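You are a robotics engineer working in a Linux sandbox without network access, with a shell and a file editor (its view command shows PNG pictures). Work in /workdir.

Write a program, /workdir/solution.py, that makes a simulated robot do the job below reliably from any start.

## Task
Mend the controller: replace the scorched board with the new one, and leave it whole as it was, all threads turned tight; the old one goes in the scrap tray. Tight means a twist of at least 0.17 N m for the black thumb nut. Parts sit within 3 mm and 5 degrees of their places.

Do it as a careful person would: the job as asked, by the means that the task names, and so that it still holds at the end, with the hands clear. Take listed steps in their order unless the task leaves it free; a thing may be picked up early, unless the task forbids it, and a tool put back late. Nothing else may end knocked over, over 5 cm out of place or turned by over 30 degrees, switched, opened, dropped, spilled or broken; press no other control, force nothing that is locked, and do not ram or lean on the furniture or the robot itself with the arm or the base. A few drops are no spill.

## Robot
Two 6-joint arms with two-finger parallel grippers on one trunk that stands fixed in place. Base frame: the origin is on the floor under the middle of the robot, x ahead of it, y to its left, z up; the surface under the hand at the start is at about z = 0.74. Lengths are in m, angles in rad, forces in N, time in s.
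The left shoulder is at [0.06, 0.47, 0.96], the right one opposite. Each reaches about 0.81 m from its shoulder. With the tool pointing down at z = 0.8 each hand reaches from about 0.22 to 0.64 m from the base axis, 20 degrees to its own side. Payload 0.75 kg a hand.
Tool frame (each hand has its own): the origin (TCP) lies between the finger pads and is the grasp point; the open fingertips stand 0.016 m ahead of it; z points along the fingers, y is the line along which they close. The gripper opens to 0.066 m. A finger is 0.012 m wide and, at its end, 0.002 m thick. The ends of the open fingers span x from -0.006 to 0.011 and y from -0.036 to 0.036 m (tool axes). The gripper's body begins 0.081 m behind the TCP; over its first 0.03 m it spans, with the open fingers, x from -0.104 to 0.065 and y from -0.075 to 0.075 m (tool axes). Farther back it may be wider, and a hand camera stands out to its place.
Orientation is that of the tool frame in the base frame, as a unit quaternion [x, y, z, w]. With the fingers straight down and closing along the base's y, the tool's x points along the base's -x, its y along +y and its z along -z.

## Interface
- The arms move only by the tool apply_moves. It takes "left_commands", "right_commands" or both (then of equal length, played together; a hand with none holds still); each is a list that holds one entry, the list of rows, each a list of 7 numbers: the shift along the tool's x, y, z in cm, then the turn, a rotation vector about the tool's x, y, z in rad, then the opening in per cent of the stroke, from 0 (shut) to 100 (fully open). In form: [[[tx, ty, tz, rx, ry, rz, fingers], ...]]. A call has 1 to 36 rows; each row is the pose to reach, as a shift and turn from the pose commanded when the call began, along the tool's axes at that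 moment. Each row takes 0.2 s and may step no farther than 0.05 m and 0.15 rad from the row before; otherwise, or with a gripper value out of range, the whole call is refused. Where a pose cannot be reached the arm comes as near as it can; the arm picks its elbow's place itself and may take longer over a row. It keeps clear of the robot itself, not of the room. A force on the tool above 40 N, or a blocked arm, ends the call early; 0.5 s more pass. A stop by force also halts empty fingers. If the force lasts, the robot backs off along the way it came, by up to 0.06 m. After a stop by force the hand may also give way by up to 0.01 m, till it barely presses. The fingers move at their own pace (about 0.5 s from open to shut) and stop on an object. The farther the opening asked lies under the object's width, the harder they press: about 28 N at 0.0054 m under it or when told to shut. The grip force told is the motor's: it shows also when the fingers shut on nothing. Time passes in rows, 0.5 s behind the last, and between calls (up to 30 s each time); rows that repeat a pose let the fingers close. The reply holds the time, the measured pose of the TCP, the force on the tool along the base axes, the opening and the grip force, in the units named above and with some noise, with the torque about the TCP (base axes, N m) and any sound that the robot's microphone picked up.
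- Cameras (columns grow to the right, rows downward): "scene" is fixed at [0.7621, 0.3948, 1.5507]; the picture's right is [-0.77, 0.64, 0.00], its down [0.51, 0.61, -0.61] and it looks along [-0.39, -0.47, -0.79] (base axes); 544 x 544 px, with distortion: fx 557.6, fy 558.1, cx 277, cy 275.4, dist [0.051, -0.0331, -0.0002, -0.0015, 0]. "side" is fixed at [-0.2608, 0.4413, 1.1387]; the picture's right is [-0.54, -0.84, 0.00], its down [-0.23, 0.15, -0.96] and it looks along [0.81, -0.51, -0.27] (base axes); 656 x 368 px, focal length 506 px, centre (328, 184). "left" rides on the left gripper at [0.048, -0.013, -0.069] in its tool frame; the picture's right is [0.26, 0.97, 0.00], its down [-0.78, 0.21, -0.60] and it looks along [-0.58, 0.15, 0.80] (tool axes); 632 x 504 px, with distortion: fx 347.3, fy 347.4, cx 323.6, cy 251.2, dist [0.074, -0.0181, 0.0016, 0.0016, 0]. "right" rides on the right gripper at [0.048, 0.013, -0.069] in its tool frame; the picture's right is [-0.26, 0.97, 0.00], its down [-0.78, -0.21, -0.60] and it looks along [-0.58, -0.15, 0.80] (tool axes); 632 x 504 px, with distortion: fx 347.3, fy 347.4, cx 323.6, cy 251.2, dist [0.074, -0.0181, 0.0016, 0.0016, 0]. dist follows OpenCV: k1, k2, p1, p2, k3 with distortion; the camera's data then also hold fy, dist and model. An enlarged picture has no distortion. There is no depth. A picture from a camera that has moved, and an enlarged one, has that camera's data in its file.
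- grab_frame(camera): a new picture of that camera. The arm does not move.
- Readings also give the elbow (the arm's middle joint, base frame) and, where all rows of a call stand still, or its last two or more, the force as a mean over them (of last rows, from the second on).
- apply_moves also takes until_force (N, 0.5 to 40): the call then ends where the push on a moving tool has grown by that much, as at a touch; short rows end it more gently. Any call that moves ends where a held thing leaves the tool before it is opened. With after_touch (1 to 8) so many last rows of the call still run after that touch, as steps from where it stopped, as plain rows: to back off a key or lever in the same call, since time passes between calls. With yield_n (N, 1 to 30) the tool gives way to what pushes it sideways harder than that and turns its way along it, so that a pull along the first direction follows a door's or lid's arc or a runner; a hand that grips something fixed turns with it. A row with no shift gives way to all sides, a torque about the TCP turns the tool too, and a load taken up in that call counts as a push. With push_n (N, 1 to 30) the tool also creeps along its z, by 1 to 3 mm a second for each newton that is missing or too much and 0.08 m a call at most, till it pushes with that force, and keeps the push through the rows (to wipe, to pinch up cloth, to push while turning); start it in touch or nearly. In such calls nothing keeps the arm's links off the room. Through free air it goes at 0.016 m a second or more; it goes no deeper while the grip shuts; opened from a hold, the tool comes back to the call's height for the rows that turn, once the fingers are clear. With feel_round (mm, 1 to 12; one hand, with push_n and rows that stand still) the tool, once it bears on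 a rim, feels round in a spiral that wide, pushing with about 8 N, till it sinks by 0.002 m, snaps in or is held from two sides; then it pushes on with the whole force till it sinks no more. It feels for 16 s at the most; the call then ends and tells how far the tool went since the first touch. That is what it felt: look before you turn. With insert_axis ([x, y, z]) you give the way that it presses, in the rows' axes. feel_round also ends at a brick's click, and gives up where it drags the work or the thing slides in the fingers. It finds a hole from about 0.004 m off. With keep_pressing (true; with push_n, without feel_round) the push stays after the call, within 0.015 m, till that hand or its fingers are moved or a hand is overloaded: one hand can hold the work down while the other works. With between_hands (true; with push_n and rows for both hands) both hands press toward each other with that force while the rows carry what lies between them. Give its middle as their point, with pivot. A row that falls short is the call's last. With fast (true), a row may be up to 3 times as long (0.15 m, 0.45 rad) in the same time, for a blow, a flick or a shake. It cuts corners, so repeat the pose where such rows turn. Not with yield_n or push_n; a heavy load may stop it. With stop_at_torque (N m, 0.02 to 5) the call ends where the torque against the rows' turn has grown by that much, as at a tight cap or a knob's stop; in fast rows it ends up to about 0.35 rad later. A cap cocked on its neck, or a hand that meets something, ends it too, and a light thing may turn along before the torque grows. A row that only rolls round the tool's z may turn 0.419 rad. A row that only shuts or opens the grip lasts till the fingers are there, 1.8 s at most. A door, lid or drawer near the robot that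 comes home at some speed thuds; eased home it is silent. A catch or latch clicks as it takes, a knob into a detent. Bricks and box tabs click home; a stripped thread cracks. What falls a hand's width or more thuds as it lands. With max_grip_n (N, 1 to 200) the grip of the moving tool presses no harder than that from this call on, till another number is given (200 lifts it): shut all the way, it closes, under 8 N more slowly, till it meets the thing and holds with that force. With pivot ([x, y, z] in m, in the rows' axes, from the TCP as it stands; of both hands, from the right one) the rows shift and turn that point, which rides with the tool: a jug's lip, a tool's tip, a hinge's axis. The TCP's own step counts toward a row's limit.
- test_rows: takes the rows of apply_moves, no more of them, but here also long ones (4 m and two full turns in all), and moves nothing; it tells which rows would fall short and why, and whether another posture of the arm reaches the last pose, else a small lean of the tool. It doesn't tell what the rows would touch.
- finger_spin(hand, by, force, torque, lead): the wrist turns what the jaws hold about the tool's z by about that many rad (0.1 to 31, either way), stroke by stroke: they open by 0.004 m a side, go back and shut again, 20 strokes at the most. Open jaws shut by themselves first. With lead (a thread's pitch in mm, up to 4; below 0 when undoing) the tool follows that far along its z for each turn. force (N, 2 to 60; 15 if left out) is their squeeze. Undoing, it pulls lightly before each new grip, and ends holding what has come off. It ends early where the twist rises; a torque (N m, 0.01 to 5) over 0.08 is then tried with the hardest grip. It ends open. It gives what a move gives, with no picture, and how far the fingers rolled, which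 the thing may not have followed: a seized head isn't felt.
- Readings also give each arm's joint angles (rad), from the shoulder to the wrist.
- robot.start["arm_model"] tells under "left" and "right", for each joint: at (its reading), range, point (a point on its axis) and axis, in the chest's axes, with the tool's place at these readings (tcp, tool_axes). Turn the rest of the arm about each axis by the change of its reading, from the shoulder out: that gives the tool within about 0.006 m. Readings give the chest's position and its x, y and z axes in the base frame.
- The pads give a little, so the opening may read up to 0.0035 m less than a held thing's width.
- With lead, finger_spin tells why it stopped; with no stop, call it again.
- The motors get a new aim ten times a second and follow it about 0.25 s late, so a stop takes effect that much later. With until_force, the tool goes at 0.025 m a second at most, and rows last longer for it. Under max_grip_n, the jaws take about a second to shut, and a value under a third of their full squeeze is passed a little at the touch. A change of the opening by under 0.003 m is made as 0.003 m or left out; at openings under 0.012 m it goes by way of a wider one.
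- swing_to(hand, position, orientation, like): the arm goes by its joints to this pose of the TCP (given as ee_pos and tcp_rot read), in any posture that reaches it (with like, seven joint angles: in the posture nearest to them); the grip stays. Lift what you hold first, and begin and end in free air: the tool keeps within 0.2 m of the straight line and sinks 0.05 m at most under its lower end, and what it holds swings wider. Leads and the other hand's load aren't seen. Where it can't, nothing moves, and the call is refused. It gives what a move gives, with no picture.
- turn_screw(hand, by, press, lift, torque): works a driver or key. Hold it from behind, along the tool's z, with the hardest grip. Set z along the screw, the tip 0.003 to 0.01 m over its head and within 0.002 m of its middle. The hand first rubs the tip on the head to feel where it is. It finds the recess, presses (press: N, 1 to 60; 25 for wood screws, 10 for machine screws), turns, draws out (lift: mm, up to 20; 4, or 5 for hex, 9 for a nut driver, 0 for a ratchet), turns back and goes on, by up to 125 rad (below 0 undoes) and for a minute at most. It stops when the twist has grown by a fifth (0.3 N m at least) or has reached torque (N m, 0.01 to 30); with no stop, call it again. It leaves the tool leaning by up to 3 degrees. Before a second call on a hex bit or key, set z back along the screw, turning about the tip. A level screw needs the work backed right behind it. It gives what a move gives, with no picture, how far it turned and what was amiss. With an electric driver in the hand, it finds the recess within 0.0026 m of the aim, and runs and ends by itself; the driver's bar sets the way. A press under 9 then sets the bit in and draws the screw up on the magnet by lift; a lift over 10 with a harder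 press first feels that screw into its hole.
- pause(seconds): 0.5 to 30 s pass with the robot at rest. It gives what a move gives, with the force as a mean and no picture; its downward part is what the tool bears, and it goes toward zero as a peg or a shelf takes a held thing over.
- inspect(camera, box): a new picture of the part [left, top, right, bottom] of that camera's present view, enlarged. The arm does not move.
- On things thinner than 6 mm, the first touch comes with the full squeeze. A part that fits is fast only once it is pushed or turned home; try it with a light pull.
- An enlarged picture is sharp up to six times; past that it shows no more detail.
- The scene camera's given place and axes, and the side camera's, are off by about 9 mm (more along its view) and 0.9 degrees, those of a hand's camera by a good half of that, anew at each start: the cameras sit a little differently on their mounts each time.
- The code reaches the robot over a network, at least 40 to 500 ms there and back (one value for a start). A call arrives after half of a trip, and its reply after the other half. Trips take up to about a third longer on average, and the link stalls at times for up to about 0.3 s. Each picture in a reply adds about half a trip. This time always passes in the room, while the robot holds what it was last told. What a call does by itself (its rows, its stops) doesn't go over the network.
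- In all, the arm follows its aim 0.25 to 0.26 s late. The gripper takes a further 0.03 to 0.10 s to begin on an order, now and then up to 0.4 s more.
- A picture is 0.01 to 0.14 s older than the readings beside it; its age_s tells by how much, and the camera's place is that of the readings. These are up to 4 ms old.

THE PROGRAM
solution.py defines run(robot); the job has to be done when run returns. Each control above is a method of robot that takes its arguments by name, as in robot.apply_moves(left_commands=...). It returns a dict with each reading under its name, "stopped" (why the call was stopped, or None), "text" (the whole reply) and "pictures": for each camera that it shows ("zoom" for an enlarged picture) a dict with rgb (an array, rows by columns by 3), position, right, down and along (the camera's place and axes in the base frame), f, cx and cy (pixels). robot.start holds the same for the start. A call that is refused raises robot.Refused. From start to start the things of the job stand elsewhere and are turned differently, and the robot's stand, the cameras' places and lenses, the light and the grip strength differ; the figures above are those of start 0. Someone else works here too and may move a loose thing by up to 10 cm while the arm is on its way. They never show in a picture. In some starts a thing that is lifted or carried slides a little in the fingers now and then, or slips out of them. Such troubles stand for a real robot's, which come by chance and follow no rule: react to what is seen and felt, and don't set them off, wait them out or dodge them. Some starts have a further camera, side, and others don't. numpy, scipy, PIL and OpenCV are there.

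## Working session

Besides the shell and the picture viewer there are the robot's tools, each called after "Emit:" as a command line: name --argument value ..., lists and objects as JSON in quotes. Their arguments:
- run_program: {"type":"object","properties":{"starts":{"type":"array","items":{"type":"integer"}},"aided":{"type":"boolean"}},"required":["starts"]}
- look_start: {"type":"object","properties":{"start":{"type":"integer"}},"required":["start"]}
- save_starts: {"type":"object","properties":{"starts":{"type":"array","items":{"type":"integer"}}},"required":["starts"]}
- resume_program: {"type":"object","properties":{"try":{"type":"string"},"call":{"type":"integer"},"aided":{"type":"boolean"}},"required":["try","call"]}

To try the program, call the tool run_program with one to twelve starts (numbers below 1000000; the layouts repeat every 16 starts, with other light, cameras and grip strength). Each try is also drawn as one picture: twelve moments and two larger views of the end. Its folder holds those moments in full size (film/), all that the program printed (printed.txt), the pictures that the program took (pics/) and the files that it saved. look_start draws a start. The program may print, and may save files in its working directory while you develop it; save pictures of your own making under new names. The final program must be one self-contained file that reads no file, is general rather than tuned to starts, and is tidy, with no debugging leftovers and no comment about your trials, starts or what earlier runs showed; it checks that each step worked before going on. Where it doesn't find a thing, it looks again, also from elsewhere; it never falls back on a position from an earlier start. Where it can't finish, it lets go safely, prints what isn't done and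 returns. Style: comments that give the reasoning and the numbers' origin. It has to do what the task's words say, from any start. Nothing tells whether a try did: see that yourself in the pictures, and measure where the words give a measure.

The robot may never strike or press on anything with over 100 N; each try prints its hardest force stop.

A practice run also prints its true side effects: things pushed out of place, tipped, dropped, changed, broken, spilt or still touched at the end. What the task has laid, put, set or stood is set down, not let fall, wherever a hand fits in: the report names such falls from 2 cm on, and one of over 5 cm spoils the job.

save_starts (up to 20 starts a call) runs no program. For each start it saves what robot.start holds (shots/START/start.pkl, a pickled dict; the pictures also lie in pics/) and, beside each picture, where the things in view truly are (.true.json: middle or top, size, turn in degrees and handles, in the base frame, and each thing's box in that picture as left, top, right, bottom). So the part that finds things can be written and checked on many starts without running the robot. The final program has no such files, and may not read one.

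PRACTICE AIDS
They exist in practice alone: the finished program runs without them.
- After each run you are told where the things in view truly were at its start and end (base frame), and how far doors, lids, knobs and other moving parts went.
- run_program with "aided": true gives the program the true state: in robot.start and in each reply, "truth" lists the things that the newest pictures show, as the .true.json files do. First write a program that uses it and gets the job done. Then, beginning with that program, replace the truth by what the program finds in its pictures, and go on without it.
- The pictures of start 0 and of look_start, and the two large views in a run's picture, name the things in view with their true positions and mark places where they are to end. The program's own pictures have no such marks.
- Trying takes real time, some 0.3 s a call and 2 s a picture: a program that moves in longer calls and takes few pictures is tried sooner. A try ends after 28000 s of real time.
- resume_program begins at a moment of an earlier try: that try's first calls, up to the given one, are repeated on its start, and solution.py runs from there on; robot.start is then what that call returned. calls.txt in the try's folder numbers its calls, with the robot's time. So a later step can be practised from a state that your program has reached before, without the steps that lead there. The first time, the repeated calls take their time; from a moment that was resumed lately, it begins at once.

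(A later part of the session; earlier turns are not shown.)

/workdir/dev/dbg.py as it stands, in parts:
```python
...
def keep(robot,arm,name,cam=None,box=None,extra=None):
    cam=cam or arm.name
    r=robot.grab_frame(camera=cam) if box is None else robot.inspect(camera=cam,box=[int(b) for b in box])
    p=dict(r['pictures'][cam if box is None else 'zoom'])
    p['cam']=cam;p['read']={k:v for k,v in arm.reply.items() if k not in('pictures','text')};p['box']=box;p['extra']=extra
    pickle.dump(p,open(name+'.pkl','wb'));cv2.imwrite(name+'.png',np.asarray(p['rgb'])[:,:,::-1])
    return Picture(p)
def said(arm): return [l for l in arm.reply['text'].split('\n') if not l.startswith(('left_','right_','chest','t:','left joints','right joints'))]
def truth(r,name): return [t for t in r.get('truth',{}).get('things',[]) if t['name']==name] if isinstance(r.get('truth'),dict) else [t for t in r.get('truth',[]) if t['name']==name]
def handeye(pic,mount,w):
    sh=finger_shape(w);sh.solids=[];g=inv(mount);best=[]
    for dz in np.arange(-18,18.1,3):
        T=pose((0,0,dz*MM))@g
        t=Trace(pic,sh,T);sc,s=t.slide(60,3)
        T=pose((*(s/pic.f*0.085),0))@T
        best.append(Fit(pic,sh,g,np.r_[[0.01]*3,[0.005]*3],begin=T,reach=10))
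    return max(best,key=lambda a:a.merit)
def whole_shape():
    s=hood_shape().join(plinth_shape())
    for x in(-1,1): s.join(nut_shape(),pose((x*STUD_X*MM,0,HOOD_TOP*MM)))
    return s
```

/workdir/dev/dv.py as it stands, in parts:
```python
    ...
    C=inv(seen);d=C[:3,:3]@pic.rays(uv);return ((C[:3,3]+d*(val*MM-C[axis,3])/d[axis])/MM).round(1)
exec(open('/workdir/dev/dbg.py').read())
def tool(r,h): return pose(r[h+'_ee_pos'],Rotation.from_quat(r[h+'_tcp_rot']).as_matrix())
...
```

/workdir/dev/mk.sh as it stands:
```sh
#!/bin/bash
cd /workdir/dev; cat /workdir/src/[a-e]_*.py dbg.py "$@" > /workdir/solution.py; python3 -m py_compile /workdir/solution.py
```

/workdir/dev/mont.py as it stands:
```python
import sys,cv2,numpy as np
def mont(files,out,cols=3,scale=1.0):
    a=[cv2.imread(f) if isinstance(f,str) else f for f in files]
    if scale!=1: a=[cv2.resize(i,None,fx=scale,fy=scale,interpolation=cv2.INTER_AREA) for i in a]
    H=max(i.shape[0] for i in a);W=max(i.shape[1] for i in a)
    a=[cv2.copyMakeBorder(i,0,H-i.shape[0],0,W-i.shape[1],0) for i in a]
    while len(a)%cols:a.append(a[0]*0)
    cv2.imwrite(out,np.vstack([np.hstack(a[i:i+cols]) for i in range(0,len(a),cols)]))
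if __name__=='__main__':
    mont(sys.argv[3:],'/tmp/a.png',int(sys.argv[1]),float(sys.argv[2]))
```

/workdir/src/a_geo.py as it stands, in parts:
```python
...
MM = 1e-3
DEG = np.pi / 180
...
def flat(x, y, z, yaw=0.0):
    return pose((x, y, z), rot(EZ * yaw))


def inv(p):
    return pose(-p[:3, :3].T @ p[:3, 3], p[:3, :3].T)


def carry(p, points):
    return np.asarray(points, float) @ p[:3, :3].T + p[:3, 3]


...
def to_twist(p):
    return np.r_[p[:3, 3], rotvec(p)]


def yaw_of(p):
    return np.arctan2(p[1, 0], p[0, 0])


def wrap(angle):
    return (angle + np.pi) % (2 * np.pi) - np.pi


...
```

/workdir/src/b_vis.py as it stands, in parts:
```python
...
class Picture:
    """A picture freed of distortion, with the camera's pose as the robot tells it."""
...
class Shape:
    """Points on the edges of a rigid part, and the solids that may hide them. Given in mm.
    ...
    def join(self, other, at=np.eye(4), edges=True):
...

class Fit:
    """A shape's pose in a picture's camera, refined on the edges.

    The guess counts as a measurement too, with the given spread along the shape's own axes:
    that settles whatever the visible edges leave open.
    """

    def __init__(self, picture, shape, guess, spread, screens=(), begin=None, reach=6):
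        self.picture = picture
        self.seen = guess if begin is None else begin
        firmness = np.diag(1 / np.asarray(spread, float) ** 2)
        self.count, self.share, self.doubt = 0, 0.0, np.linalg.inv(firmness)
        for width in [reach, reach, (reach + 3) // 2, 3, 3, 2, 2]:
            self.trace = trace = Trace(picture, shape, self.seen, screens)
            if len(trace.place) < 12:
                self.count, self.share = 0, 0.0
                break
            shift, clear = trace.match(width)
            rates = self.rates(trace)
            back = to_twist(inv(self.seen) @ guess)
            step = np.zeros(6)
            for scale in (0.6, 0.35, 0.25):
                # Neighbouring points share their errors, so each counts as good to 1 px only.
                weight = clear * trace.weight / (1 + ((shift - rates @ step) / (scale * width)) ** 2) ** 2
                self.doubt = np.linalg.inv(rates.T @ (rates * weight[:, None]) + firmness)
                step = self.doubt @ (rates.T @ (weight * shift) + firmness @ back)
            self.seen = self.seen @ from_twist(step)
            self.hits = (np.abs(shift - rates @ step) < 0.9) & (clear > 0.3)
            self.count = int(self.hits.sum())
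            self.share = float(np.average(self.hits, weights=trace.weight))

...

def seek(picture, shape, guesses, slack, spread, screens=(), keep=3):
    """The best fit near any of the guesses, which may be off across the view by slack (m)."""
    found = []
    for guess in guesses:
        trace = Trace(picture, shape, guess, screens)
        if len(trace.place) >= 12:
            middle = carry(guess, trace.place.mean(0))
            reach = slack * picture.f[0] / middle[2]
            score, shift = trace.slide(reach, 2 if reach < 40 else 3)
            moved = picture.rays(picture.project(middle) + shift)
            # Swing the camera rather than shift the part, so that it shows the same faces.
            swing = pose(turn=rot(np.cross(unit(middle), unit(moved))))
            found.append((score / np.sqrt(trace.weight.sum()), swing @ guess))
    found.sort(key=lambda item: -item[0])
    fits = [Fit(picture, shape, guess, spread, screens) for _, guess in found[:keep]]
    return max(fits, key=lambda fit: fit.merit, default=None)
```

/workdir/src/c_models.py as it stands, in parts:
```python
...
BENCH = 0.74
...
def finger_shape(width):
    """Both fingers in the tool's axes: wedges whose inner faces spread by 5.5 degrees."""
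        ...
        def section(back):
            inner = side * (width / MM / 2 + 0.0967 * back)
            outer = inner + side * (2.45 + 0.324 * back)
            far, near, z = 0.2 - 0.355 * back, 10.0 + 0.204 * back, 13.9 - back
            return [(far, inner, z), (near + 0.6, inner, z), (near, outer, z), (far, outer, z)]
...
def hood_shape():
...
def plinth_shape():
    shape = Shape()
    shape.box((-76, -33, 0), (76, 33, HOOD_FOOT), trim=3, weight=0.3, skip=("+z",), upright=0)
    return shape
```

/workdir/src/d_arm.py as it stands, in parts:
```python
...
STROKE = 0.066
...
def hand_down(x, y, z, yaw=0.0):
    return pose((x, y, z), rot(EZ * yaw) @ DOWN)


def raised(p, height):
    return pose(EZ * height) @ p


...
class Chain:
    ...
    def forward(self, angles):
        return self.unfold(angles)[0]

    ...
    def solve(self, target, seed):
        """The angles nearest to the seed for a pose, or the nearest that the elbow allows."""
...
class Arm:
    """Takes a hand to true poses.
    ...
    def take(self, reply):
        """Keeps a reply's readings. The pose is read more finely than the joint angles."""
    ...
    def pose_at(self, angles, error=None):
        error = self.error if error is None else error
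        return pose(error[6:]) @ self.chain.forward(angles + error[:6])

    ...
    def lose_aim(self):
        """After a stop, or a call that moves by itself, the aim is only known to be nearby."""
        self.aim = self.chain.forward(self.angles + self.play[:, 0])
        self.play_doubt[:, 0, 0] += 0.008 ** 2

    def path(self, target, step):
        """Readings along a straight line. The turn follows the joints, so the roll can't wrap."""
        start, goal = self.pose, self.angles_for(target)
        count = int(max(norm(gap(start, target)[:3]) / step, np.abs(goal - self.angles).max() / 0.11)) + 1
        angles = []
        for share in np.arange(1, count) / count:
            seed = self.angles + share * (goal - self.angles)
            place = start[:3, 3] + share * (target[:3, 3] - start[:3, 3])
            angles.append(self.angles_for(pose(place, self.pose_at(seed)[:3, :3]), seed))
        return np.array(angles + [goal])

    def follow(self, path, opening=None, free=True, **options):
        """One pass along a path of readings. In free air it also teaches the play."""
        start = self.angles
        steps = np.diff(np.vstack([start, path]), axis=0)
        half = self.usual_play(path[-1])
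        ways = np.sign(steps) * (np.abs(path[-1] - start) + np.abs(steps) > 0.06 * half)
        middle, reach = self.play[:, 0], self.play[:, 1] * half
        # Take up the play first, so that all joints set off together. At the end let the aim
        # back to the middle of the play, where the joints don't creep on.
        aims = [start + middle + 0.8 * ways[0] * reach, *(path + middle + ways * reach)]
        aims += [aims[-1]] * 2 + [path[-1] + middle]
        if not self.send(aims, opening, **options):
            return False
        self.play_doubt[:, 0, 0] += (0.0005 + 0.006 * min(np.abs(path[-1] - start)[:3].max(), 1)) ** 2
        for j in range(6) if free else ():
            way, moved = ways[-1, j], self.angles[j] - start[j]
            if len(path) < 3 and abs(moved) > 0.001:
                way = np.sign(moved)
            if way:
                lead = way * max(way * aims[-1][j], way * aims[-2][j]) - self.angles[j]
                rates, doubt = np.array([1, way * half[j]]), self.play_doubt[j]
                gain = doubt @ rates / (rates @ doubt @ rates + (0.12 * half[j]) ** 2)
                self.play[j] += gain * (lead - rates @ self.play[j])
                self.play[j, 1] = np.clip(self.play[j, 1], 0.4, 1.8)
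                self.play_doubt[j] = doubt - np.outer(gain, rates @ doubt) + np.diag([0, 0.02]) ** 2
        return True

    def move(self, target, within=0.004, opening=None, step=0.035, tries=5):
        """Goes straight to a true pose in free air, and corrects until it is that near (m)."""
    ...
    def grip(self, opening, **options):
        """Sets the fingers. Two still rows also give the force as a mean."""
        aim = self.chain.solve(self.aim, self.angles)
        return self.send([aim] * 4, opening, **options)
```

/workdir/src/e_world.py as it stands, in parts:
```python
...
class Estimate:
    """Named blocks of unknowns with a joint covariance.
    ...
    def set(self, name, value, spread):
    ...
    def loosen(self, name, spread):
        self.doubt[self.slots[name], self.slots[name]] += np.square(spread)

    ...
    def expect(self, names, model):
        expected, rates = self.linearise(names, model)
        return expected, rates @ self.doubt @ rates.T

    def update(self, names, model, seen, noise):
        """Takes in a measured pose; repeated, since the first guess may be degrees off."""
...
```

```bash
cd /workdir/src; python3 - <<'E'
s=open('c_models.py').read()
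s=s.replace("far, near, z = 0.2 - 0.355 * back, 10.0 + 0.204 * back, 13.9 - back","far, near, z = -1.35 - 0.35 * back, 8.45 + 0.208 * back, 16 - back")
open('c_models.py','w').write(s)
s=open('b_vis.py').read()
s=s.replace('''    The guess counts as a measurement too, with the given spread along the shape's own axes:
    that settles whatever the visible edges leave open.
''','''    The guess counts as a measurement too, with the given covariance in the shape's own axes:
    that settles whatever the visible edges leave open.
''')
s=s.replace("def __init__(self, picture, shape, guess, spread, screens=(), begin=None, reach=6):","def __init__(self, picture, shape, guess, doubt, screens=(), begin=None, reach=6):")
s=s.replace('''        firmness = np.diag(1 / np.asarray(spread, float) ** 2)
        self.count, self.share, self.doubt = 0, 0.0, np.linalg.inv(firmness)
''','''        firmness = np.linalg.inv(doubt)
        self.count, self.share, self.doubt = 0, 0.0, doubt
''')
s=s.replace("def seek(picture, shape, guesses, slack, spread, screens=(), keep=3):","def seek(picture, shape, guesses, slack, doubt, screens=(), keep=3):")
s=s.replace("Fit(picture, shape, guess, spread, screens) for","Fit(picture, shape, guess, doubt, screens) for")
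s=s.replace('''class Fit:''','''def spread(shift, turn):
    """A pose's covariance from its spreads along and about the axes (one number, or three)."""
    return np.diag(np.r_[np.ones(3) * shift, np.ones(3) * turn] ** 2)


class Fit:''')
open('b_vis.py','w').write(s)
s=open('../dev/dbg.py').read()
s=s.replace("np.r_[[0.01]*3,[0.005]*3]","spread(0.01,0.005)")
open('../dev/dbg.py','w').write(s)
E
cd ../dev; cat > xw.py <<'E'
class XW:
    def __init__(s,robot):
        s.robot=robot;s.A={h:Arm(robot,h) for h in('left','right')};s.est=Estimate();s.n=0;s.eye={}
        for h,a in s.A.items():
            s.est.set(h,np.zeros(9),np.r_[np.array([1,1.2,1.2,2.2,2.2,1.5])*DEG,[0.003]*3]);a.last=a.angles.copy()
    def calib(s,a):
        f=handeye(keep(s.robot,a,'cal_'+a.name),a.mount,a.width);a.eye=f.seen;print('eye',f.share,to_twist(f.seen@a.mount)*1e3)
    def thing(s,name,z=BENCH):
        v=s.est[name];return flat(v[0],v[1],z,v[2])
    def look(s,a,name,shape,z=BENCH,held=None,tag=''):
        d=min(np.abs(a.angles-a.last).max(),1.5);a.last=a.angles.copy()
        s.est.loosen(a.name,np.r_[np.ones(6)*(0.02+0.1*d)*DEG,np.ones(3)*(0.2+0.5*d)*MM])
        s.n+=1;pic=keep(s.robot,a,'p%03d%s'%(s.n,tag),extra=dict(eye=a.eye,pose=a.pose))
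        scr=Shape().join(finger_shape(a.width),a.eye).solids
        if held is not None: scr+=Shape().join(held[0],a.eye@held[1]).solids
        model=lambda e,v:a.eye@inv(a.pose_at(a.angles,e))@flat(v[0],v[1],z,v[2])
        g,P=s.est.expect([a.name,name],model)
        sl=3*np.sqrt(np.diag(P)[:3].max())+0.002
        G=[g] if sl<0.008 else [g@flat(0,0,dz,an*DEG) for an in(-4,0,4) for dz in (-0.01,0,0.01)]
        f=seek(pic,shape,G,sl,P+spread(0.0005,0.003),scr)
        f=Fit(pic,shape,f.seen,spread(0.005,0.03),scr,reach=2)
        print('look',s.n,name,'share %.2f'%f.share,f.count,'inn',to_twist(inv(g)@f.seen)*[1e3,1e3,1e3,1/DEG,1/DEG,1/DEG])
        if f.share>0.5:
            s.est.update([a.name,name],model,f.seen,2*f.doubt+spread(0.0002,0.002))
            for h,b in s.A.items(): b.error=s.est[h]
        return f
    def show(s,a,tag,W=None):
        T=a.pose if W is None else inv(W)@a.pose
        print(tag,'t',a.reply['t'],'p',T[:3,3]*1e3,'z',T[:3,2]*100,'q',a.angles,'F',a.force,'M',a.reply[a.name+'_moment'],'w',a.width,a.reply[a.name+'_grasp_force'],a.reply['stopped'],said(a))
    def zoom(s,a,P,size,name,cam='scene'):
        d=s.robot.start['pictures'][cam] if cam in s.robot.start.get('pictures',{}) else s.cams[cam]
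        pic=Picture(d);c=carry(inv(pic.told),P);uv=c[:2]/c[2]*pic.f+[d['cx'],d['cy']];r=size/c[2]*pic.f[0]/2
        return keep(s.robot,a,name,cam,[uv[0]-r,uv[1]-r,uv[0]+r,uv[1]+r])
E
cat > e4.py <<'E'
def run(robot):
    w=XW(robot);a=w.A['right'];b=w.A['left']
    t=truth(robot.start,'controller base')[0];w.est.set('ctl',[*t['centre'][:2],t['yaw']*DEG],[0.002,0.002,0.01])
    W=w.thing('ctl');yaw=wrap(yaw_of(W)+np.pi/2)
    b.move(hand_down(0.30,0.40,1.0),0.02)
    a.move(hand_down(*carry(W,(0,-0.04,0.19)),yaw),0.02);w.calib(a)
    w.look(a,'ctl',whole_shape())
    a.move(hand_down(*carry(W,(0.03,0,0.15)),yaw-0.6),0.02);w.look(a,'ctl',whole_shape())
    for sx,park in ((1,(0.25,-0.28)),(-1,(0.25,-0.22))):
        W=w.thing('ctl');a.move(hand_down(*carry(W,(sx*0.063,0,0.125)),yaw),0.002,opening=0.045);w.look(a,'ctl',whole_shape())
        W=w.thing('ctl');a.move(hand_down(*carry(W,(sx*0.063,0,0.093)),yaw),0.001);w.look(a,'ctl',whole_shape());w.show(a,'at nut',W)
        w.zoom(a,carry(W,(sx*0.063,0,0.085)),0.12,'z_at%d'%sx)
        a.grip(0.0,max_grip_n=15);w.show(a,'grip',W);w.look(a,'ctl',whole_shape())
        w.zoom(a,carry(W,(sx*0.063,0,0.085)),0.12,'z_grip%d'%sx)
        for i in range(4):
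            u=a.chain.solve(a.aim,a.angles)-a.angles
            a.take(robot.finger_spin(hand='right',by=-19,lead=-1.0,force=25));w.show(a,'spin',W)
            a.aim=a.chain.forward(a.angles+u);a.opening=0 if a.reply['right_grasp_force']>3 else a.width
            w.look(a,'ctl',whole_shape())
            if a.opening==0:break
        a.move(raised(a.pose,0.04),0.01);w.show(a,'up',W);w.look(a,'ctl',whole_shape())
        w.zoom(a,carry(W,(sx*0.063,0,0.10)),0.12,'z_up%d'%sx)
        a.move(hand_down(*park,0.87),0.01)
        a.move(hand_down(*park,0.765),0.003);w.show(a,'low');keep(robot,a,'low%d'%sx)
        a.follow(a.path(hand_down(*park,0.755),0.004),free=False);w.show(a,'set')
        a.grip(0.04);keep(robot,a,'rel%d'%sx)
        a.move(raised(a.pose,0.11),0.02)
E
./mk.sh xw.py e4.py
```

```text
(no output)
```

Emit:
run_program --starts '[5]' --aided true

```text
start 5: the program ran to its end; ended at 664 s after 69 calls; force stops 2, the hardest at 58 N; side effects: none; picture: runs/007_start5/film.png
truly, at the start (base frame, m): controller base middle [0.311, -0.047, 0.78], turned -66.0 degrees; fan hood middle [0.311, -0.047, 0.791], turned -66.0 degrees; board middle [0.425, -0.197, 0.773], turned -97.0 degrees; black thumb nut middle [0.285, 0.011, 0.821], turned -66.0 degrees; black thumb nut middle [0.336, -0.105, 0.821], turned -66.0 degrees; scrap top [0.395, 0.23, 0.744], turned -90.0 degrees; scrap tray middle [0.395, 0.23, 0.754], turned -90.0 degrees; card rest middle [0.425, -0.194, 0.751], turned -97.0 degrees; controller leaflet middle [0.635, 0.075, 0.873], turned -105.0 degrees
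truly, at the end (base frame, m): controller base middle [0.286, -0.049, 0.78], turned -68.0 degrees; fan hood middle [0.286, -0.05, 0.791], turned -68.0 degrees; board middle [0.425, -0.197, 0.773], turned -97.0 degrees; black thumb nut middle [0.262, 0.009, 0.826], turned -30.0 degrees; black thumb nut middle [0.31, -0.108, 0.824], turned 131.0 degrees; scrap top [0.395, 0.23, 0.744], turned -90.0 degrees; card rest middle [0.425, -0.194, 0.751], turned -97.0 degrees; label middle [0.393, 0.6, 0.815], turned -90.0 degrees; scrap tray middle [0.395, 0.23, 0.754], turned -90.0 degrees; label feeder middle [0.426, 0.6, 0.777], turned -90.0 degrees; mailer right inner wall middle [0.307, 0.753, 0.741], turned to 0.0 degrees (shut 90.0, open 0.0)
truly, parts that move: mailer right inner wall turns from 90 (shut) to 0 (open) degrees: 0 at the start, 0 to 0 on the way, 0 at the end
0.1  -0.1   0.03  0.13 -0.06 -0.12]
at nut t 329.1 p [-62.82  -0.23  91.73] z [  -0.02   -0.43 -100.  ] q [1.11 0.75 1.18 0.05 1.22 0.73] F [ 1.2  2.2 -0.5] M [-0.09, 0.01, 0.02] w 0.0454 0.0 None ['stops so far: 1, the hardest at 58 N']
grip t 332.6 p [-62.88   0.96  91.84] z [  -0.33    0.04 -100.  ] q [1.11 0.75 1.18 0.05 1.21 0.73] F [1.34 2.43 1.37] M [-0.18, 0.03, 0.01] w 0.0214 12.3 None ['stops so far: 1, the hardest at 58 N']
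look 13 ctl share 0.77 229 inn [ 0.27  0.48 -0.17  0.09  0.02 -0.08]
spin t 398.4 p [-62.46  -2.44  92.62] z [  -0.27   -0.23 -100.  ] q [ 1.11  0.74  1.2   0.05  1.2  -2.58] F [-0.42 -1.53 -0.07] M [0.05, -0.03, 0.01] w 0.0538 0.1 None ['stops so far: 1, the hardest at 58 N', 'fingers rolled: -7.732', 'strokes: 6']
look 14 ctl share 0.39 87 inn [ 2.02 -3.74  1.15 -0.92 -0.82  0.42]
spin t 482.3 p [-61.51  -7.76  90.93] z [  0.54   2.21 -99.97] q [ 1.13  0.72  1.24  0.02  1.17 -2.64] F [0.88 1.71 0.58] M [-0.12, 0.07, -0.03] w 0.0659 0.0 None ['stops so far: 1, the hardest at 58 N', 'fingers rolled: -8.151', 'strokes: 4']
look 15 ctl share 0.48 98 inn [-0.17 -2.32  0.11  0.16  0.47  0.76]
spin t 559.8 p [-61.71 -17.94 100.43] z [  0.89   2.02 -99.98] q [ 1.14  0.68  1.28  0.02  1.17 -2.62] F [1.04 2.07 0.43] M [-0.07, 0.08, -0.03] w 0.0659 0.0 None ['stops so far: 1, the hardest at 58 N', 'fingers rolled: -9.425', 'strokes: 4']
look 16 ctl share 0.36 52 inn [ -5.85   4.02 -13.33   1.19   2.57   4.39]
spin t 641.4 p [-63.42 -14.65  90.7 ] z [  0.91   2.8  -99.96] q [ 1.14  0.71  1.27  0.01  1.15 -2.62] F [ 3.32  4.74 -0.4 ] M [0.12, 0.11, 0.03] w 0.0211 20.6 the grip shut on nothing ['stops so far: 1, the hardest at 58 N', 'fingers rolled: -6.283', 'strokes: 3', 'stopped: the grip shut on nothing']
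look 17 ctl share 0.28 50 inn [  4.15 -12.76  15.09  -4.75  -1.4    3.56]
up t 645.5 p [-61.53 -15.67 120.86] z [  2.11   1.21 -99.97] q [ 1.14  0.67  1.23  0.02  1.25 -2.63] F [ 0.3 -0.7 -8.8] M [0.51, 0.17, -0.02] w 0.0218 15.4 None ['stops so far: 1, the hardest at 58 N']
look 18 ctl share 0.30 50 inn [ 2.94  2.71  7.01  0.38 -0.73  4.28]
low t 657.5 p [ 250.82 -218.86  763.66] z [  -0.07   -0.02 -100.  ] q [0.9  0.36 2.24 0.04 0.54 0.95] F [ 0.2  0.4 -0.2] M [0.02, 0.01, 0.04] w 0.0 25.8 None ['stops so far: 1, the hardest at 58 N']
set t 659.9 p [ 250.81 -219.38  757.74] z [   0.07   -0.17 -100.  ] q [0.9  0.38 2.24 0.04 0.52 0.95] F [-2.8 -1.3 10.6] M [-0.05, 0.07, 0.0] w 0.0 26.4 None ['stops so far: 1, the hardest at 58 N']
```

```bash
cd /workdir; cat $(ls -d runs/*/ | tail -1)printed.txt | cut -c1-480
```

```text
eye 0.9173553719008265 [ 8.57  4.38 -1.21  4.1   0.64 -4.61]
look 1 ctl share 0.85 459 inn [-4.68 -6.88 -1.18 -1.38  1.7  -0.68]
look 2 ctl share 0.89 228 inn [-0.55 -1.42  0.84 -0.63  0.39  0.06]
look 3 ctl share 0.87 196 inn [-0.05  0.54 -0.09  0.11  0.25  0.04]
look 4 ctl share 0.76 142 inn [-0.64 -0.17  0.03  0.14  0.35  0.05]
at nut t 23.7 p [63.7  -0.85 91.7 ] z [   0.08   -0.11 -100.  ] q [0.91 0.52 1.6  0.04 1.02 0.49] F [-1.  -2.3 -0.5] M [0.08, -0.1, 0.0] w 0.0451 0.1 None []
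grip t 27.2 p [63.45 -0.94 92.2 ] z [   0.25   -0.35 -100.  ] q [0.91 0.52 1.6  0.04 1.02 0.49] F [-1.02 -0.74 -0.45] M [-0.12, -0.02, -0.02] w 0.0211 15.9 None []
look 5 ctl share 0.74 132 inn [-0.17 -0.23  0.42  0.02  0.47  0.13]
spin t 86.4 p [63.29  0.79 90.98] z [  1.21   0.53 -99.99] q [ 0.91  0.53  1.6   0.03  1.02 -1.6 ] F [-0.7 -1.2  0.6] M [0.13, -0.06, 0.01] w 0.0659 0.3 the force on the tool changed by as much as was asked; the commanded pose is now the measured one ['stopped: the force on the tool changed by as much as was asked; the commanded pose is now the measured one', 'fingers rolled: -6.283', 'strokes: 3']
look 6 ctl share 0.70 255 inn [ 2.3   0.52  0.28  0.34 -0.12 -1.48]
spin t 156.1 p [60.64  2.33 92.45] z [  2.72   1.55 -99.95] q [ 0.92  0.53  1.59  0.01  1.02 -3.06] F [-1.03 -0.58  0.07] M [0.1, -0.06, 0.01] w 0.0659 0.0 None ['fingers rolled: -4.206', 'strokes: 3']
look 7 ctl share 0.66 178 inn [-1.09  1.07 -0.13  0.26  0.19 -0.75]
spin t 232.0 p [65.91  0.13 96.56] z [  3.06   0.97 -99.95] q [ 0.91  0.51  1.61  0.01  1.03 -2.48] F [-1.04 -1.48 -1.35] M [0.06, -0.09, 0.07] w 0.0522 0.1 None ['fingers rolled: -6.754', 'strokes: 6']
look 8 ctl share 0.34 114 inn [ 4.55 -6.84  0.92 -2.14 -0.86  0.9 ]
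spin t 297.5 p [ 61.68  -0.48 109.94] z [  2.5    2.95 -99.93] q [ 0.92  0.48  1.61  0.    1.04 -1.94] F [0.1  0.01 0.96] M [-0.09, 0.1, 0.0] w 0.0 25.8 the grip shut on nothing ['fingers rolled: -5.76', 'strokes: 3', 'stopped: the grip shut on nothing']
look 9 ctl share 0.53 84 inn [ 3.72  4.65  0.22  1.35 -1.37 -1.14]
up t 299.9 p [ 61.94  -7.26 141.16] z [  2.58   1.18 -99.96] q [ 0.92  0.43  1.57  0.    1.14 -1.94] F [ 0.4 -1.2 -0.7] M [-0.13, 0.04, 0.04] w 0.0 25.9 None []
look 10 ctl share 0.52 139 inn [ 0.16 -5.9   1.26 -1.71 -0.22 -0.56]
low t 309.6 p [ 252.11 -281.84  766.01] z [   0.01   -0.22 -100.  ] q [0.76 0.26 2.42 0.04 0.47 0.78] F [-1.2  0.6 -0.4] M [-0.06, 0.07, 0.05] w 0.0 25.5 None []
set t 312.0 p [ 250.06 -279.98  756.57] z [  -0.27   -0.12 -100.  ] q [0.77 0.3  2.42 0.05 0.44 0.79] F [-3.4 -5.5  9.7] M [-0.05, -0.02, 0.01] w 0.0 26.3 None []
look 11 ctl share 0.79 299 inn [-1.46  0.02 -2.09  0.28  0.32 -0.77]
look 12 ctl share 0.76 222 inn [-0.1  -0.1   0.03  0.13 -0.06 -0.12]
at nut t 329.1 p [-62.82  -0.23  91.73] z [  -0.02   -0.43 -100.  ] q [1.11 0.75 1.18 0.05 1.22 0.73] F [ 1.2  2.2 -0.5] M [-0.09, 0.01, 0.02] w 0.0454 0.0 None ['stops so far: 1, the hardest at 58 N']
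grip t 332.6 p [-62.88   0.96  91.84] z [  -0.33    0.04 -100.  ] q [1.11 0.75 1.18 0.05 1.21 0.73] F [1.34 2.43 1.37] M [-0.18, 0.03, 0.01] w 0.0214 12.3 None ['stops so far: 1, the hardest at 58 N']
look 13 ctl share 0.77 229 inn [ 0.27  0.48 -0.17  0.09  0.02 -0.08]
spin t 398.4 p [-62.46  -2.44  92.62] z [  -0.27   -0.23 -100.  ] q [ 1.11  0.74  1.2   0.05  1.2  -2.58] F [-0.42 -1.53 -0.07] M [0.05, -0.03, 0.01] w 0.0538 0.1 None ['stops so far: 1, the hardest at 58 N', 'fingers rolled: -7.732', 'strokes: 6']
look 14 ctl share 0.39 87 inn [ 2.02 -3.74  1.15 -0.92 -0.82  0.42]
spin t 482.3 p [-61.51  -7.76  90.93] z [  0.54   2.21 -99.97] q [ 1.13  0.72  1.24  0.02  1.17 -2.64] F [0.88 1.71 0.58] M [-0.12, 0.07, -0.03] w 0.0659 0.0 None ['stops so far: 1, the hardest at 58 N', 'fingers rolled: -8.151', 'strokes: 4']
look 15 ctl share 0.48 98 inn [-0.17 -2.32  0.11  0.16  0.47  0.76]
spin t 559.8 p [-61.71 -17.94 100.43] z [  0.89   2.02 -99.98] q [ 1.14  0.68  1.28  0.02  1.17 -2.62] F [1.04 2.07 0.43] M [-0.07, 0.08, -0.03] w 0.0659 0.0 None ['stops so far: 1, the hardest at 58 N', 'fingers rolled: -9.425', 'strokes: 4']
look 16 ctl share 0.36 52 inn [ -5.85   4.02 -13.33   1.19   2.57   4.39]
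spin t 641.4 p [-63.42 -14.65  90.7 ] z [  0.91   2.8  -99.96] q [ 1.14  0.71  1.27  0.01  1.15 -2.62] F [ 3.32  4.74 -0.4 ] M [0.12, 0.11, 0.03] w 0.0211 20.6 the grip shut on nothing ['stops so far: 1, the hardest at 58 N', 'fingers rolled: -6.283', 'strokes: 3', 'stopped: the grip shut on nothing']
look 17 ctl share 0.28 50 inn [  4.15 -12.76  15.09  -4.75  -1.4    3.56]
up t 645.5 p [-61.53 -15.67 120.86] z [  2.11   1.21 -99.97] q [ 1.14  0.67  1.23  0.02  1.25 -2.63] F [ 0.3 -0.7 -8.8] M [0.51, 0.17, -0.02] w 0.0218 15.4 None ['stops so far: 1, the hardest at 58 N']
look 18 ctl share 0.30 50 inn [ 2.94  2.71  7.01  0.38 -0.73  4.28]
low t 657.5 p [ 250.82 -218.86  763.66] z [  -0.07   -0.02 -100.  ] q [0.9  0.36 2.24 0.04 0.54 0.95] F [ 0.2  0.4 -0.2] M [0.02, 0.01, 0.04] w 0.0 25.8 None ['stops so far: 1, the hardest at 58 N']
set t 659.9 p [ 250.81 -219.38  757.74] z [   0.07   -0.17 -100.  ] q [0.9  0.38 2.24 0.04 0.52 0.95] F [-2.8 -1.3 10.6] M [-0.05, 0.07, 0.0] w 0.0 26.4 None ['stops so far: 1, the hardest at 58 N']
```

```bash
cd /workdir/runs/007_start5; python3 /workdir/dev/mont.py 4 0.62 z_at1.png z_grip1.png p005.png p006.png p007.png p008.png p009.png z_up-1.png
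```

```text
(no output)
```

View /tmp/a.png

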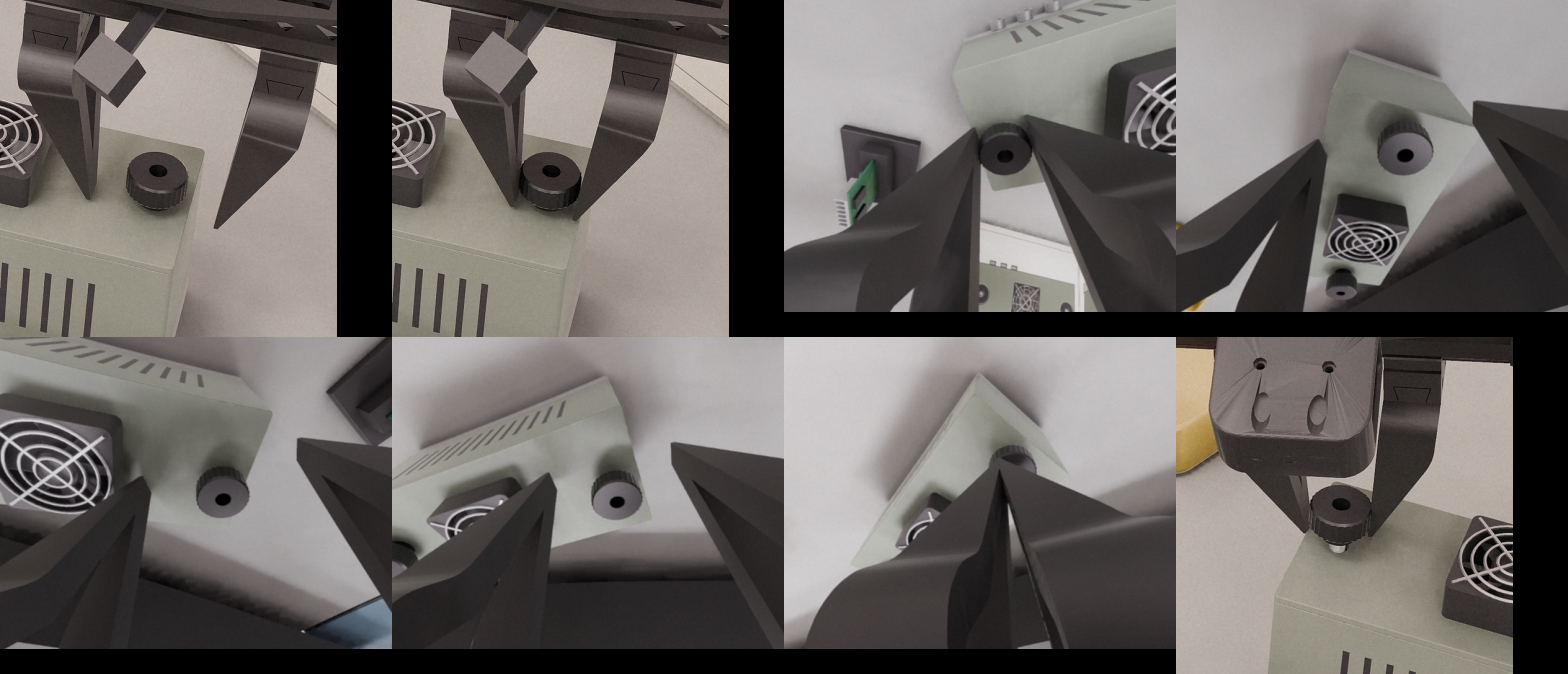

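```bash
cd /workdir/src; python3 - <<'E'
s=open('d_arm.py').read()
s=s.replace("def follow(self, path, opening=None, free=True, **options):","def follow(self, path, opening=None, free=True, relax=True, **options):")
s=s.replace("aims += [aims[-1]] * 2 + [path[-1] + middle]","aims += [aims[-1]] * 2 + [path[-1] + middle] * relax")
s=s.replace('''        self.aim = self.chain.forward(self.angles + self.play[:, 0])
        self.play_doubt[:, 0, 0] += 0.008 ** 2
''','''        self.aim = self.chain.forward(self.angles + self.play[:, 0])
        self.play_doubt[:, 0, 0] += 0.008 ** 2

    def roll(self, by, step=0.4, **options):
        """Turns the last joint alone, so that the others stay where their friction holds them."""
        count = int(abs(by) / step) + 1
        fingers = float(np.clip(100 * self.opening / STROKE, 0, 100))
        rows = [[0, 0, 0, 0, 0, float(by * (k + 1) / count), fingers] for k in range(count)]
        self.take(self.robot.apply_moves(**{self.name + "_commands": [rows]}, **options))
        self.aim = self.aim @ flat(0, 0, 0, by)
        if self.reply["stopped"]:
            self.lose_aim()
        return not self.reply["stopped"]
''')
open('d_arm.py','w').write(s)
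s=open('../dev/dbg.py').read()
s+='''
import builtins
def print(*a,**k):
    with open('log.txt','a') as f: builtins.print(*a,file=f,**k)
'''
open('../dev/dbg.py','w').write(s)
s=open('../dev/dv.py').read()
s=s.replace("exec(open('/workdir/dev/dbg.py').read())","exec(open('/workdir/dev/dbg.py').read());del print")
open('../dev/dv.py','w').write(s)
E
cd ../dev; cat > lastlog <<'E'
#!/bin/bash
cd /workdir; d=$(ls -d runs/*/ | tail -1); echo $d; cut -c1-${1:-260} $d/log.txt
E
chmod +x lastlog; cat > e5.py <<'E'
def run(robot):
    w=XW(robot);a=w.A['right'];b=w.A['left']
    t=truth(robot.start,'controller base')[0];w.est.set('ctl',[*t['centre'][:2],t['yaw']*DEG],[0.002,0.002,0.01])
    W=w.thing('ctl');yaw=wrap(yaw_of(W)+np.pi/2)
    b.move(hand_down(0.30,0.40,1.0),0.02)
    a.move(hand_down(*carry(W,(0,-0.04,0.19)),yaw),0.02);w.calib(a)
    w.look(a,'ctl',whole_shape())
    a.move(hand_down(*carry(W,(0.03,0,0.15)),yaw-0.6),0.02);w.look(a,'ctl',whole_shape())
    bare=hood_shape().join(plinth_shape())
    for sx,park in ((1,(0.25,-0.28)),(-1,(0.25,-0.22))):
        W=w.thing('ctl');a.move(hand_down(*carry(W,(sx*0.063,0,0.125)),yaw),0.002,opening=0.036);w.look(a,'ctl',bare)
        a.roll(2.7-a.angles[5]);total=0
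        for i in range(11):
            W=w.thing('ctl');rise=min(total/6.283,7)*MM
            a.move(hand_down(*carry(W,(sx*0.063,0,0.093+rise)),yaw_of(a.pose)+np.pi),0.0008,tries=3);w.show(a,'at nut',W)
            a.grip(0.0,max_grip_n=25 if i==0 else 15)
            a.follow(a.path(raised(a.pose,0.0008),0.01),free=False,relax=False);w.show(a,'grip',W)
            q0=a.angles[5]
            if i==0:
                for k in range(4): a.roll(-0.05);w.show(a,'break',W)
            a.roll(-2.7-a.angles[5]);total+=q0-a.angles[5];w.show(a,'rolled %.2f turns'%(total/6.283),W)
            w.est.loosen('ctl',[0.001,0.001,0.01])
            if total>5*6.283:
                a.follow(a.path(raised(a.pose,0.005),0.002),free=False,relax=False);w.show(a,'pull',W)
                f=w.look(a,'ctl',bare,tag='pull');print('   hand over hood',(inv(f.seen)@a.eye)[:3,3]*1e3)
                if (inv(f.seen)@a.eye)[2,3]>0.1035: break
                a.follow(a.path(raised(a.pose,-0.003),0.002),free=False)
            a.grip(0.036)
            a.roll(2.7-a.angles[5]);w.look(a,'ctl',bare)
        a.move(raised(a.pose,0.03),0.01);w.show(a,'up',W);w.look(a,'ctl',bare)
        w.zoom(a,carry(W,(sx*0.063,0,0.10)),0.1,'z_up%d'%sx)
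        a.move(hand_down(*park,0.87),0.01)
        a.move(hand_down(*park,0.765),0.003);w.show(a,'low');keep(robot,a,'low%d'%sx)
        a.follow(a.path(hand_down(*park,0.758),0.004),free=False);w.show(a,'set')
        a.grip(0.04);keep(robot,a,'rel%d'%sx)
        a.move(raised(a.pose,0.11),0.02)
    w.robot=a.robot=b.robot=None;pickle.dump(w.__dict__|{'A':{h:x.__dict__|{'chain':None} for h,x in w.A.items()},'est':w.est.__dict__},open('state.pkl','wb'))
E
./mk.sh xw.py e5.py
```

```text
(no output)
```

Emit:
run_program --starts '[5]' --aided true

```text
start 5: the program ran to its end; ended at 350 s after 183 calls; force stops 0; side effects: none; picture: runs/008_start5/film.png
truly, at the start (base frame, m): controller base middle [0.311, -0.047, 0.78], turned -66.0 degrees; fan hood middle [0.311, -0.047, 0.791], turned -66.0 degrees; board middle [0.425, -0.197, 0.773], turned -97.0 degrees; black thumb nut middle [0.285, 0.011, 0.821], turned -66.0 degrees; black thumb nut middle [0.336, -0.105, 0.821], turned -66.0 degrees; scrap top [0.395, 0.23, 0.744], turned -90.0 degrees; scrap tray middle [0.395, 0.23, 0.754], turned -90.0 degrees; card rest middle [0.425, -0.194, 0.751], turned -97.0 degrees; controller leaflet middle [0.635, 0.075, 0.873], turned -105.0 degrees
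truly, at the end (base frame, m): controller base middle [0.311, -0.056, 0.78], turned -63.0 degrees; fan hood middle [0.311, -0.057, 0.791], turned -63.0 degrees; board middle [0.425, -0.197, 0.773], turned -97.0 degrees; black thumb nut middle [0.25, -0.224, 0.747], turned 19.0 degrees; black thumb nut middle [0.25, -0.284, 0.747], turned 18.0 degrees; scrap top [0.395, 0.23, 0.744], turned -90.0 degrees; card rest middle [0.425, -0.194, 0.751], turned -97.0 degrees; label middle [0.393, 0.6, 0.815], turned -90.0 degrees; scrap tray middle [0.395, 0.23, 0.754], turned -90.0 degrees; label feeder middle [0.426, 0.6, 0.777], turned -90.0 degrees; mailer right inner wall middle [0.307, 0.753, 0.741], turned to 0.0 degrees (shut 90.0, open 0.0)
truly, parts that move: mailer right inner wall turns from 90 (shut) to 0 (open) degrees: 0 at the start, 0 to 0 on the way, 0 at the end
```

```bash
/workdir/dev/lastlog 400 | sed -e 's/ z \[[^]]*\] q \[[^]]*\]//' -e 's/ None \[\]//' | grep -v -e '^grip' | head -70
```

```text
runs/008_start5/
eye 0.9090909090909091 [ 8.57  4.38 -1.21  4.15  0.63 -4.64]
look 1 ctl share 0.85 460 inn [-4.69 -7.22 -1.32 -1.52  1.72 -0.6 ]
look 2 ctl share 0.87 224 inn [-0.54 -0.68  0.92 -0.41  0.33 -0.14]
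look 3 ctl share 0.87 164 inn [ 0.6  -0.13 -0.51  0.08 -0.14  0.06]
at nut t 22.3 p [62.51  0.11 93.58] F [-0.4 -0.6 -0.3] M [-0.08, 0.03, 0.01] w 0.0358 0.1
break t 26.8 p [62.08  0.28 94.65] F [-2.5 -0.8 -6.1] M [0.01, -0.14, -0.01] w 0.0208 22.7
break t 27.7 p [61.89  0.59 95.05] F [ 0.1  0.2 -5.4] M [-0.01, -0.14, -0.04] w 0.0208 22.8
break t 28.6 p [61.8   0.63 95.35] F [ 0.2  1.  -6. ] M [-0.01, -0.13, -0.05] w 0.0208 22.3
break t 29.5 p [61.66  0.81 95.56] F [ 0.   0.1 -6. ] M [0.01, -0.13, -0.06] w 0.0208 22.4
rolled 0.86 turns t 32.9 p [62.48  1.41 96.14] F [ 0.9  1.  -6.6] M [-0.08, 0.03, -0.06] w 0.0208 22.2
look 4 ctl share 0.46 48 inn [ 6.88 -0.18 -0.74  0.27 -1.98  2.56]
at nut t 40.4 p [63.43  0.45 93.58] F [-1.2 -0.8 -0.1] M [0.08, -0.09, 0.03] w 0.0358 0.0
rolled 1.71 turns t 47.9 p [62.88  1.13 95.06] F [ 1.3  2.1 -3.1] M [-0.12, 0.04, -0.05] w 0.0205 15.7
look 5 ctl share 0.56 74 inn [ 0.28 -0.1  -1.62  0.39  0.18  0.66]
at nut t 55.5 p [62.4   0.49 94.99] F [ 0.4  0.3 -0.9] M [-0.04, 0.06, 0.01] w 0.0355 0.1
rolled 2.57 turns t 62.8 p [62.52  0.66 96.36] F [ 0.1 -0.6 -2.1] M [0.03, -0.07, -0.02] w 0.0211 12.0
look 6 ctl share 0.73 65 inn [-0.96  0.34  1.69  0.16  0.26  0.16]
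at nut t 71.9 p [62.64  0.56 96.11] F [-0.4  0.8 -0.6] M [0.07, -0.1, 0.0] w 0.0358 0.1
rolled 3.43 turns t 79.3 p [63.24  0.88 97.94] F [ 0.3  0.1 -3.7] M [0.02, -0.05, 0.0] w 0.0211 12.6
look 7 ctl share 0.53 53 inn [ 3.32  1.22  0.48  0.36 -1.13  0.69]
at nut t 90.1 p [63.1   0.51 96.52] F [ 1.9  1.5 -0.7] M [-0.1, 0.02, 0.01] w 0.0362 0.0
rolled 4.28 turns t 97.5 p [61.77  0.69 98.62] F [ 1.9  2.2 -0.7] M [-0.15, 0.03, -0.04] w 0.0211 12.2
look 8 ctl share 0.54 69 inn [ 0.2  -0.5  -1.76  0.14  0.04  0.42]
at nut t 106.5 p [62.9  -0.46 96.4 ] F [-1.2 -1.8 -2.3] M [0.03, -0.04, 0.02] w 0.0362 0.1
rolled 5.14 turns t 113.8 p [65.15 -0.46 98.23] F [ 0.6 -1.2 -1.7] M [-0.01, 0.01, -0.05] w 0.0208 12.7
pull t 115.8 p [65.13 -1.29 98.72] F [ 0.44  2.67 -3.89] M [0.08, -0.1, -0.01] w 0.0208 12.5
look 9 ctl share 0.82 231 inn [ 2.27  1.38  1.51  0.28 -0.21 -0.37]
   hand over hood [63.23 -1.78 96.99]
look 10 ctl share 0.56 52 inn [ 6.9  -0.74 -0.29  0.2  -2.03  1.92]
at nut t 125.6 p [62.67  0.04 98.77] F [-0.7  0.2  0.4] M [-0.03, 0.0, 0.05] w 0.0358 0.1
rolled 5.99 turns t 132.9 p [ 62.72  -1.16 100.25] F [ 1.4 -0.3 -2.8] M [-0.1, -0.01, -0.02] w 0.0208 15.9
pull t 134.8 p [ 63.09  -2.84 100.63] F [-0.06  1.89 -5.92] M [0.08, -0.1, 0.01] w 0.0208 16.1
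look 11 ctl share 0.66 165 inn [-1.34  1.65 -0.02  1.38  0.98 -0.81]
   hand over hood [ 62.75  -1.16 101.81]
look 12 ctl share 0.61 56 inn [ 5.75 -2.65 -0.85 -0.7  -1.77  1.77]
at nut t 148.0 p [64.9  -0.15 98.6 ] F [-1.5 -3.3 -1.2] M [0.1, -0.09, -0.02] w 0.0358 0.2
rolled 6.85 turns t 155.4 p [ 62.47   2.38 103.02] F [ 1.8  2.  -1. ] M [-0.05, -0.02, 0.02] w 0.0208 15.9
pull t 157.3 p [ 61.93   2.88 107.73] F [ 0.07  0.4  -2.77] M [0.12, -0.09, -0.04] w 0.0208 15.4
look 13 ctl share 0.69 181 inn [-3.59  1.44 -0.78  0.59  0.82 -0.07]
   hand over hood [ 63.94   2.65 109.42]
up t 159.5 p [ 64.62   2.2  138.7 ] F [-1.9 -3.1 -1.9] M [0.07, -0.03, 0.01] w 0.0208 16.1
look 14 ctl share 0.70 256 inn [-1.    0.1  -0.47  0.58  0.49 -0.07]
low t 171.2 p [ 252.36 -278.62  765.88] F [ 0.  -0.3  0.4] M [-0.06, 0.08, 0.01] w 0.0208 15.5
set t 173.7 p [ 251.2  -279.72  760.62] F [-0.6 -0.6  9.4] M [-0.07, 0.1, 0.01] w 0.0208 15.5
look 15 ctl share 0.87 271 inn [ 2.79 -3.44 -0.01 -1.44 -0.83  0.01]
at nut t 192.0 p [-62.64   0.08  93.04] F [-0.4 -0.6  0.3] M [-0.1, 0.0, 0.01] w 0.0358 0.0
break t 196.7 p [-62.77   0.7   95.44] F [-0.9 -2.7 -3.6] M [0.15, -0.03, -0.1] w 0.0208 22.2
break t 197.6 p [-62.67   0.45  95.95] F [-1.4 -2.4 -4.4] M [0.17, 0.02, -0.08] w 0.0208 22.6
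break t 198.5 p [-62.53   0.51  96.16] F [-0.7 -2.6 -3.8] M [0.14, -0.01, -0.08] w 0.0208 22.1
break t 199.4 p [-62.34   0.42  96.45] F [-1.  -2.2 -4.1] M [0.18, -0.01, -0.08] w 0.0208 21.7
rolled 0.86 turns t 202.7 p [-63.29   2.02  97.45] F [ 1.   3.1 -5.9] M [0.12, 0.09, -0.01] w 0.0208 22.2
look 16 ctl share 0.89 171 inn [-1.56  2.58  0.05  0.09  0.03  0.11]
at nut t 210.1 p [-62.5   -0.29  93.48] F [-1.1 -3.6 -2.3] M [0.1, -0.01, -0.02] w 0.0358 0.1
rolled 1.71 turns t 217.5 p [-62.51  -0.26  95.11] F [-1.   0.  -2.1] M [0.15, 0.0, -0.05] w 0.0214 12.9
look 17 ctl share 0.84 161 inn [ 0.41 -0.16 -0.12 -0.04  0.01 -0.03]
at nut t 228.3 p [-62.86   0.32  91.95] F [ 1.4  1.2 -0.8] M [0.02, -0.02, 0.03] w 0.0362 0.0
rolled 2.56 turns t 235.8 p [-63.05  -1.11  92.94] F [-0.1  0.9  0.7] M [0.06, -0.06, -0.04] w 0.0208 16.2
look 18 ctl share 0.83 149 inn [ 0.01 -0.5   0.23 -0.03  0.    0.24]
at nut t 246.6 p [-62.14  -0.73  92.21] F [ 2.   3.7 -0.5] M [-0.06, 0.08, 0.02] w 0.0358 0.0
rolled 3.42 turns t 254.1 p [-62.18  -4.26  93.73] F [-1.2 -1.3 -0.2] M [0.07, -0.05, -0.05] w 0.0208 12.8
look 19 ctl share 0.81 147 inn [ 0.62 -1.92  0.08 -0.27  0.05  1.01]
at nut t 264.8 p [-62.55  -0.97  95.15] F [ 0.5  3.3 -0.7] M [-0.09, 0.07, -0.02] w 0.0358 0.0
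rolled 4.28 turns t 272.2 p [-62.73  -1.77  95.26] F [-0.9 -0.7 -5.9] M [0.11, 0.01, -0.01] w 0.0211 12.3
look 20 ctl share 0.90 170 inn [ 0.04  0.54 -0.05  0.05 -0.06  0.42]
at nut t 279.5 p [-62.82  -0.06  98.15] F [-2.  -2.5  0.1] M [0.11, -0.05, -0.02] w 0.0362 0.0
rolled 5.13 turns t 286.9 p [-63.48  -1.18  99.45] F [ 0.3  0.5 -4.1] M [0.18, -0.03, -0.02] w 0.0214 12.8
pull t 288.9 p [-63.1   -1.56  99.96] F [ 1.25  2.77 -3.99] M [0.18, -0.01, 0.03] w 0.0214 13.0
look 21 ctl share 0.83 130 inn [-1.59  0.39 -0.15  1.01  1.3  -0.25]
   hand over hood [-63.76  -0.47  98.71]
```

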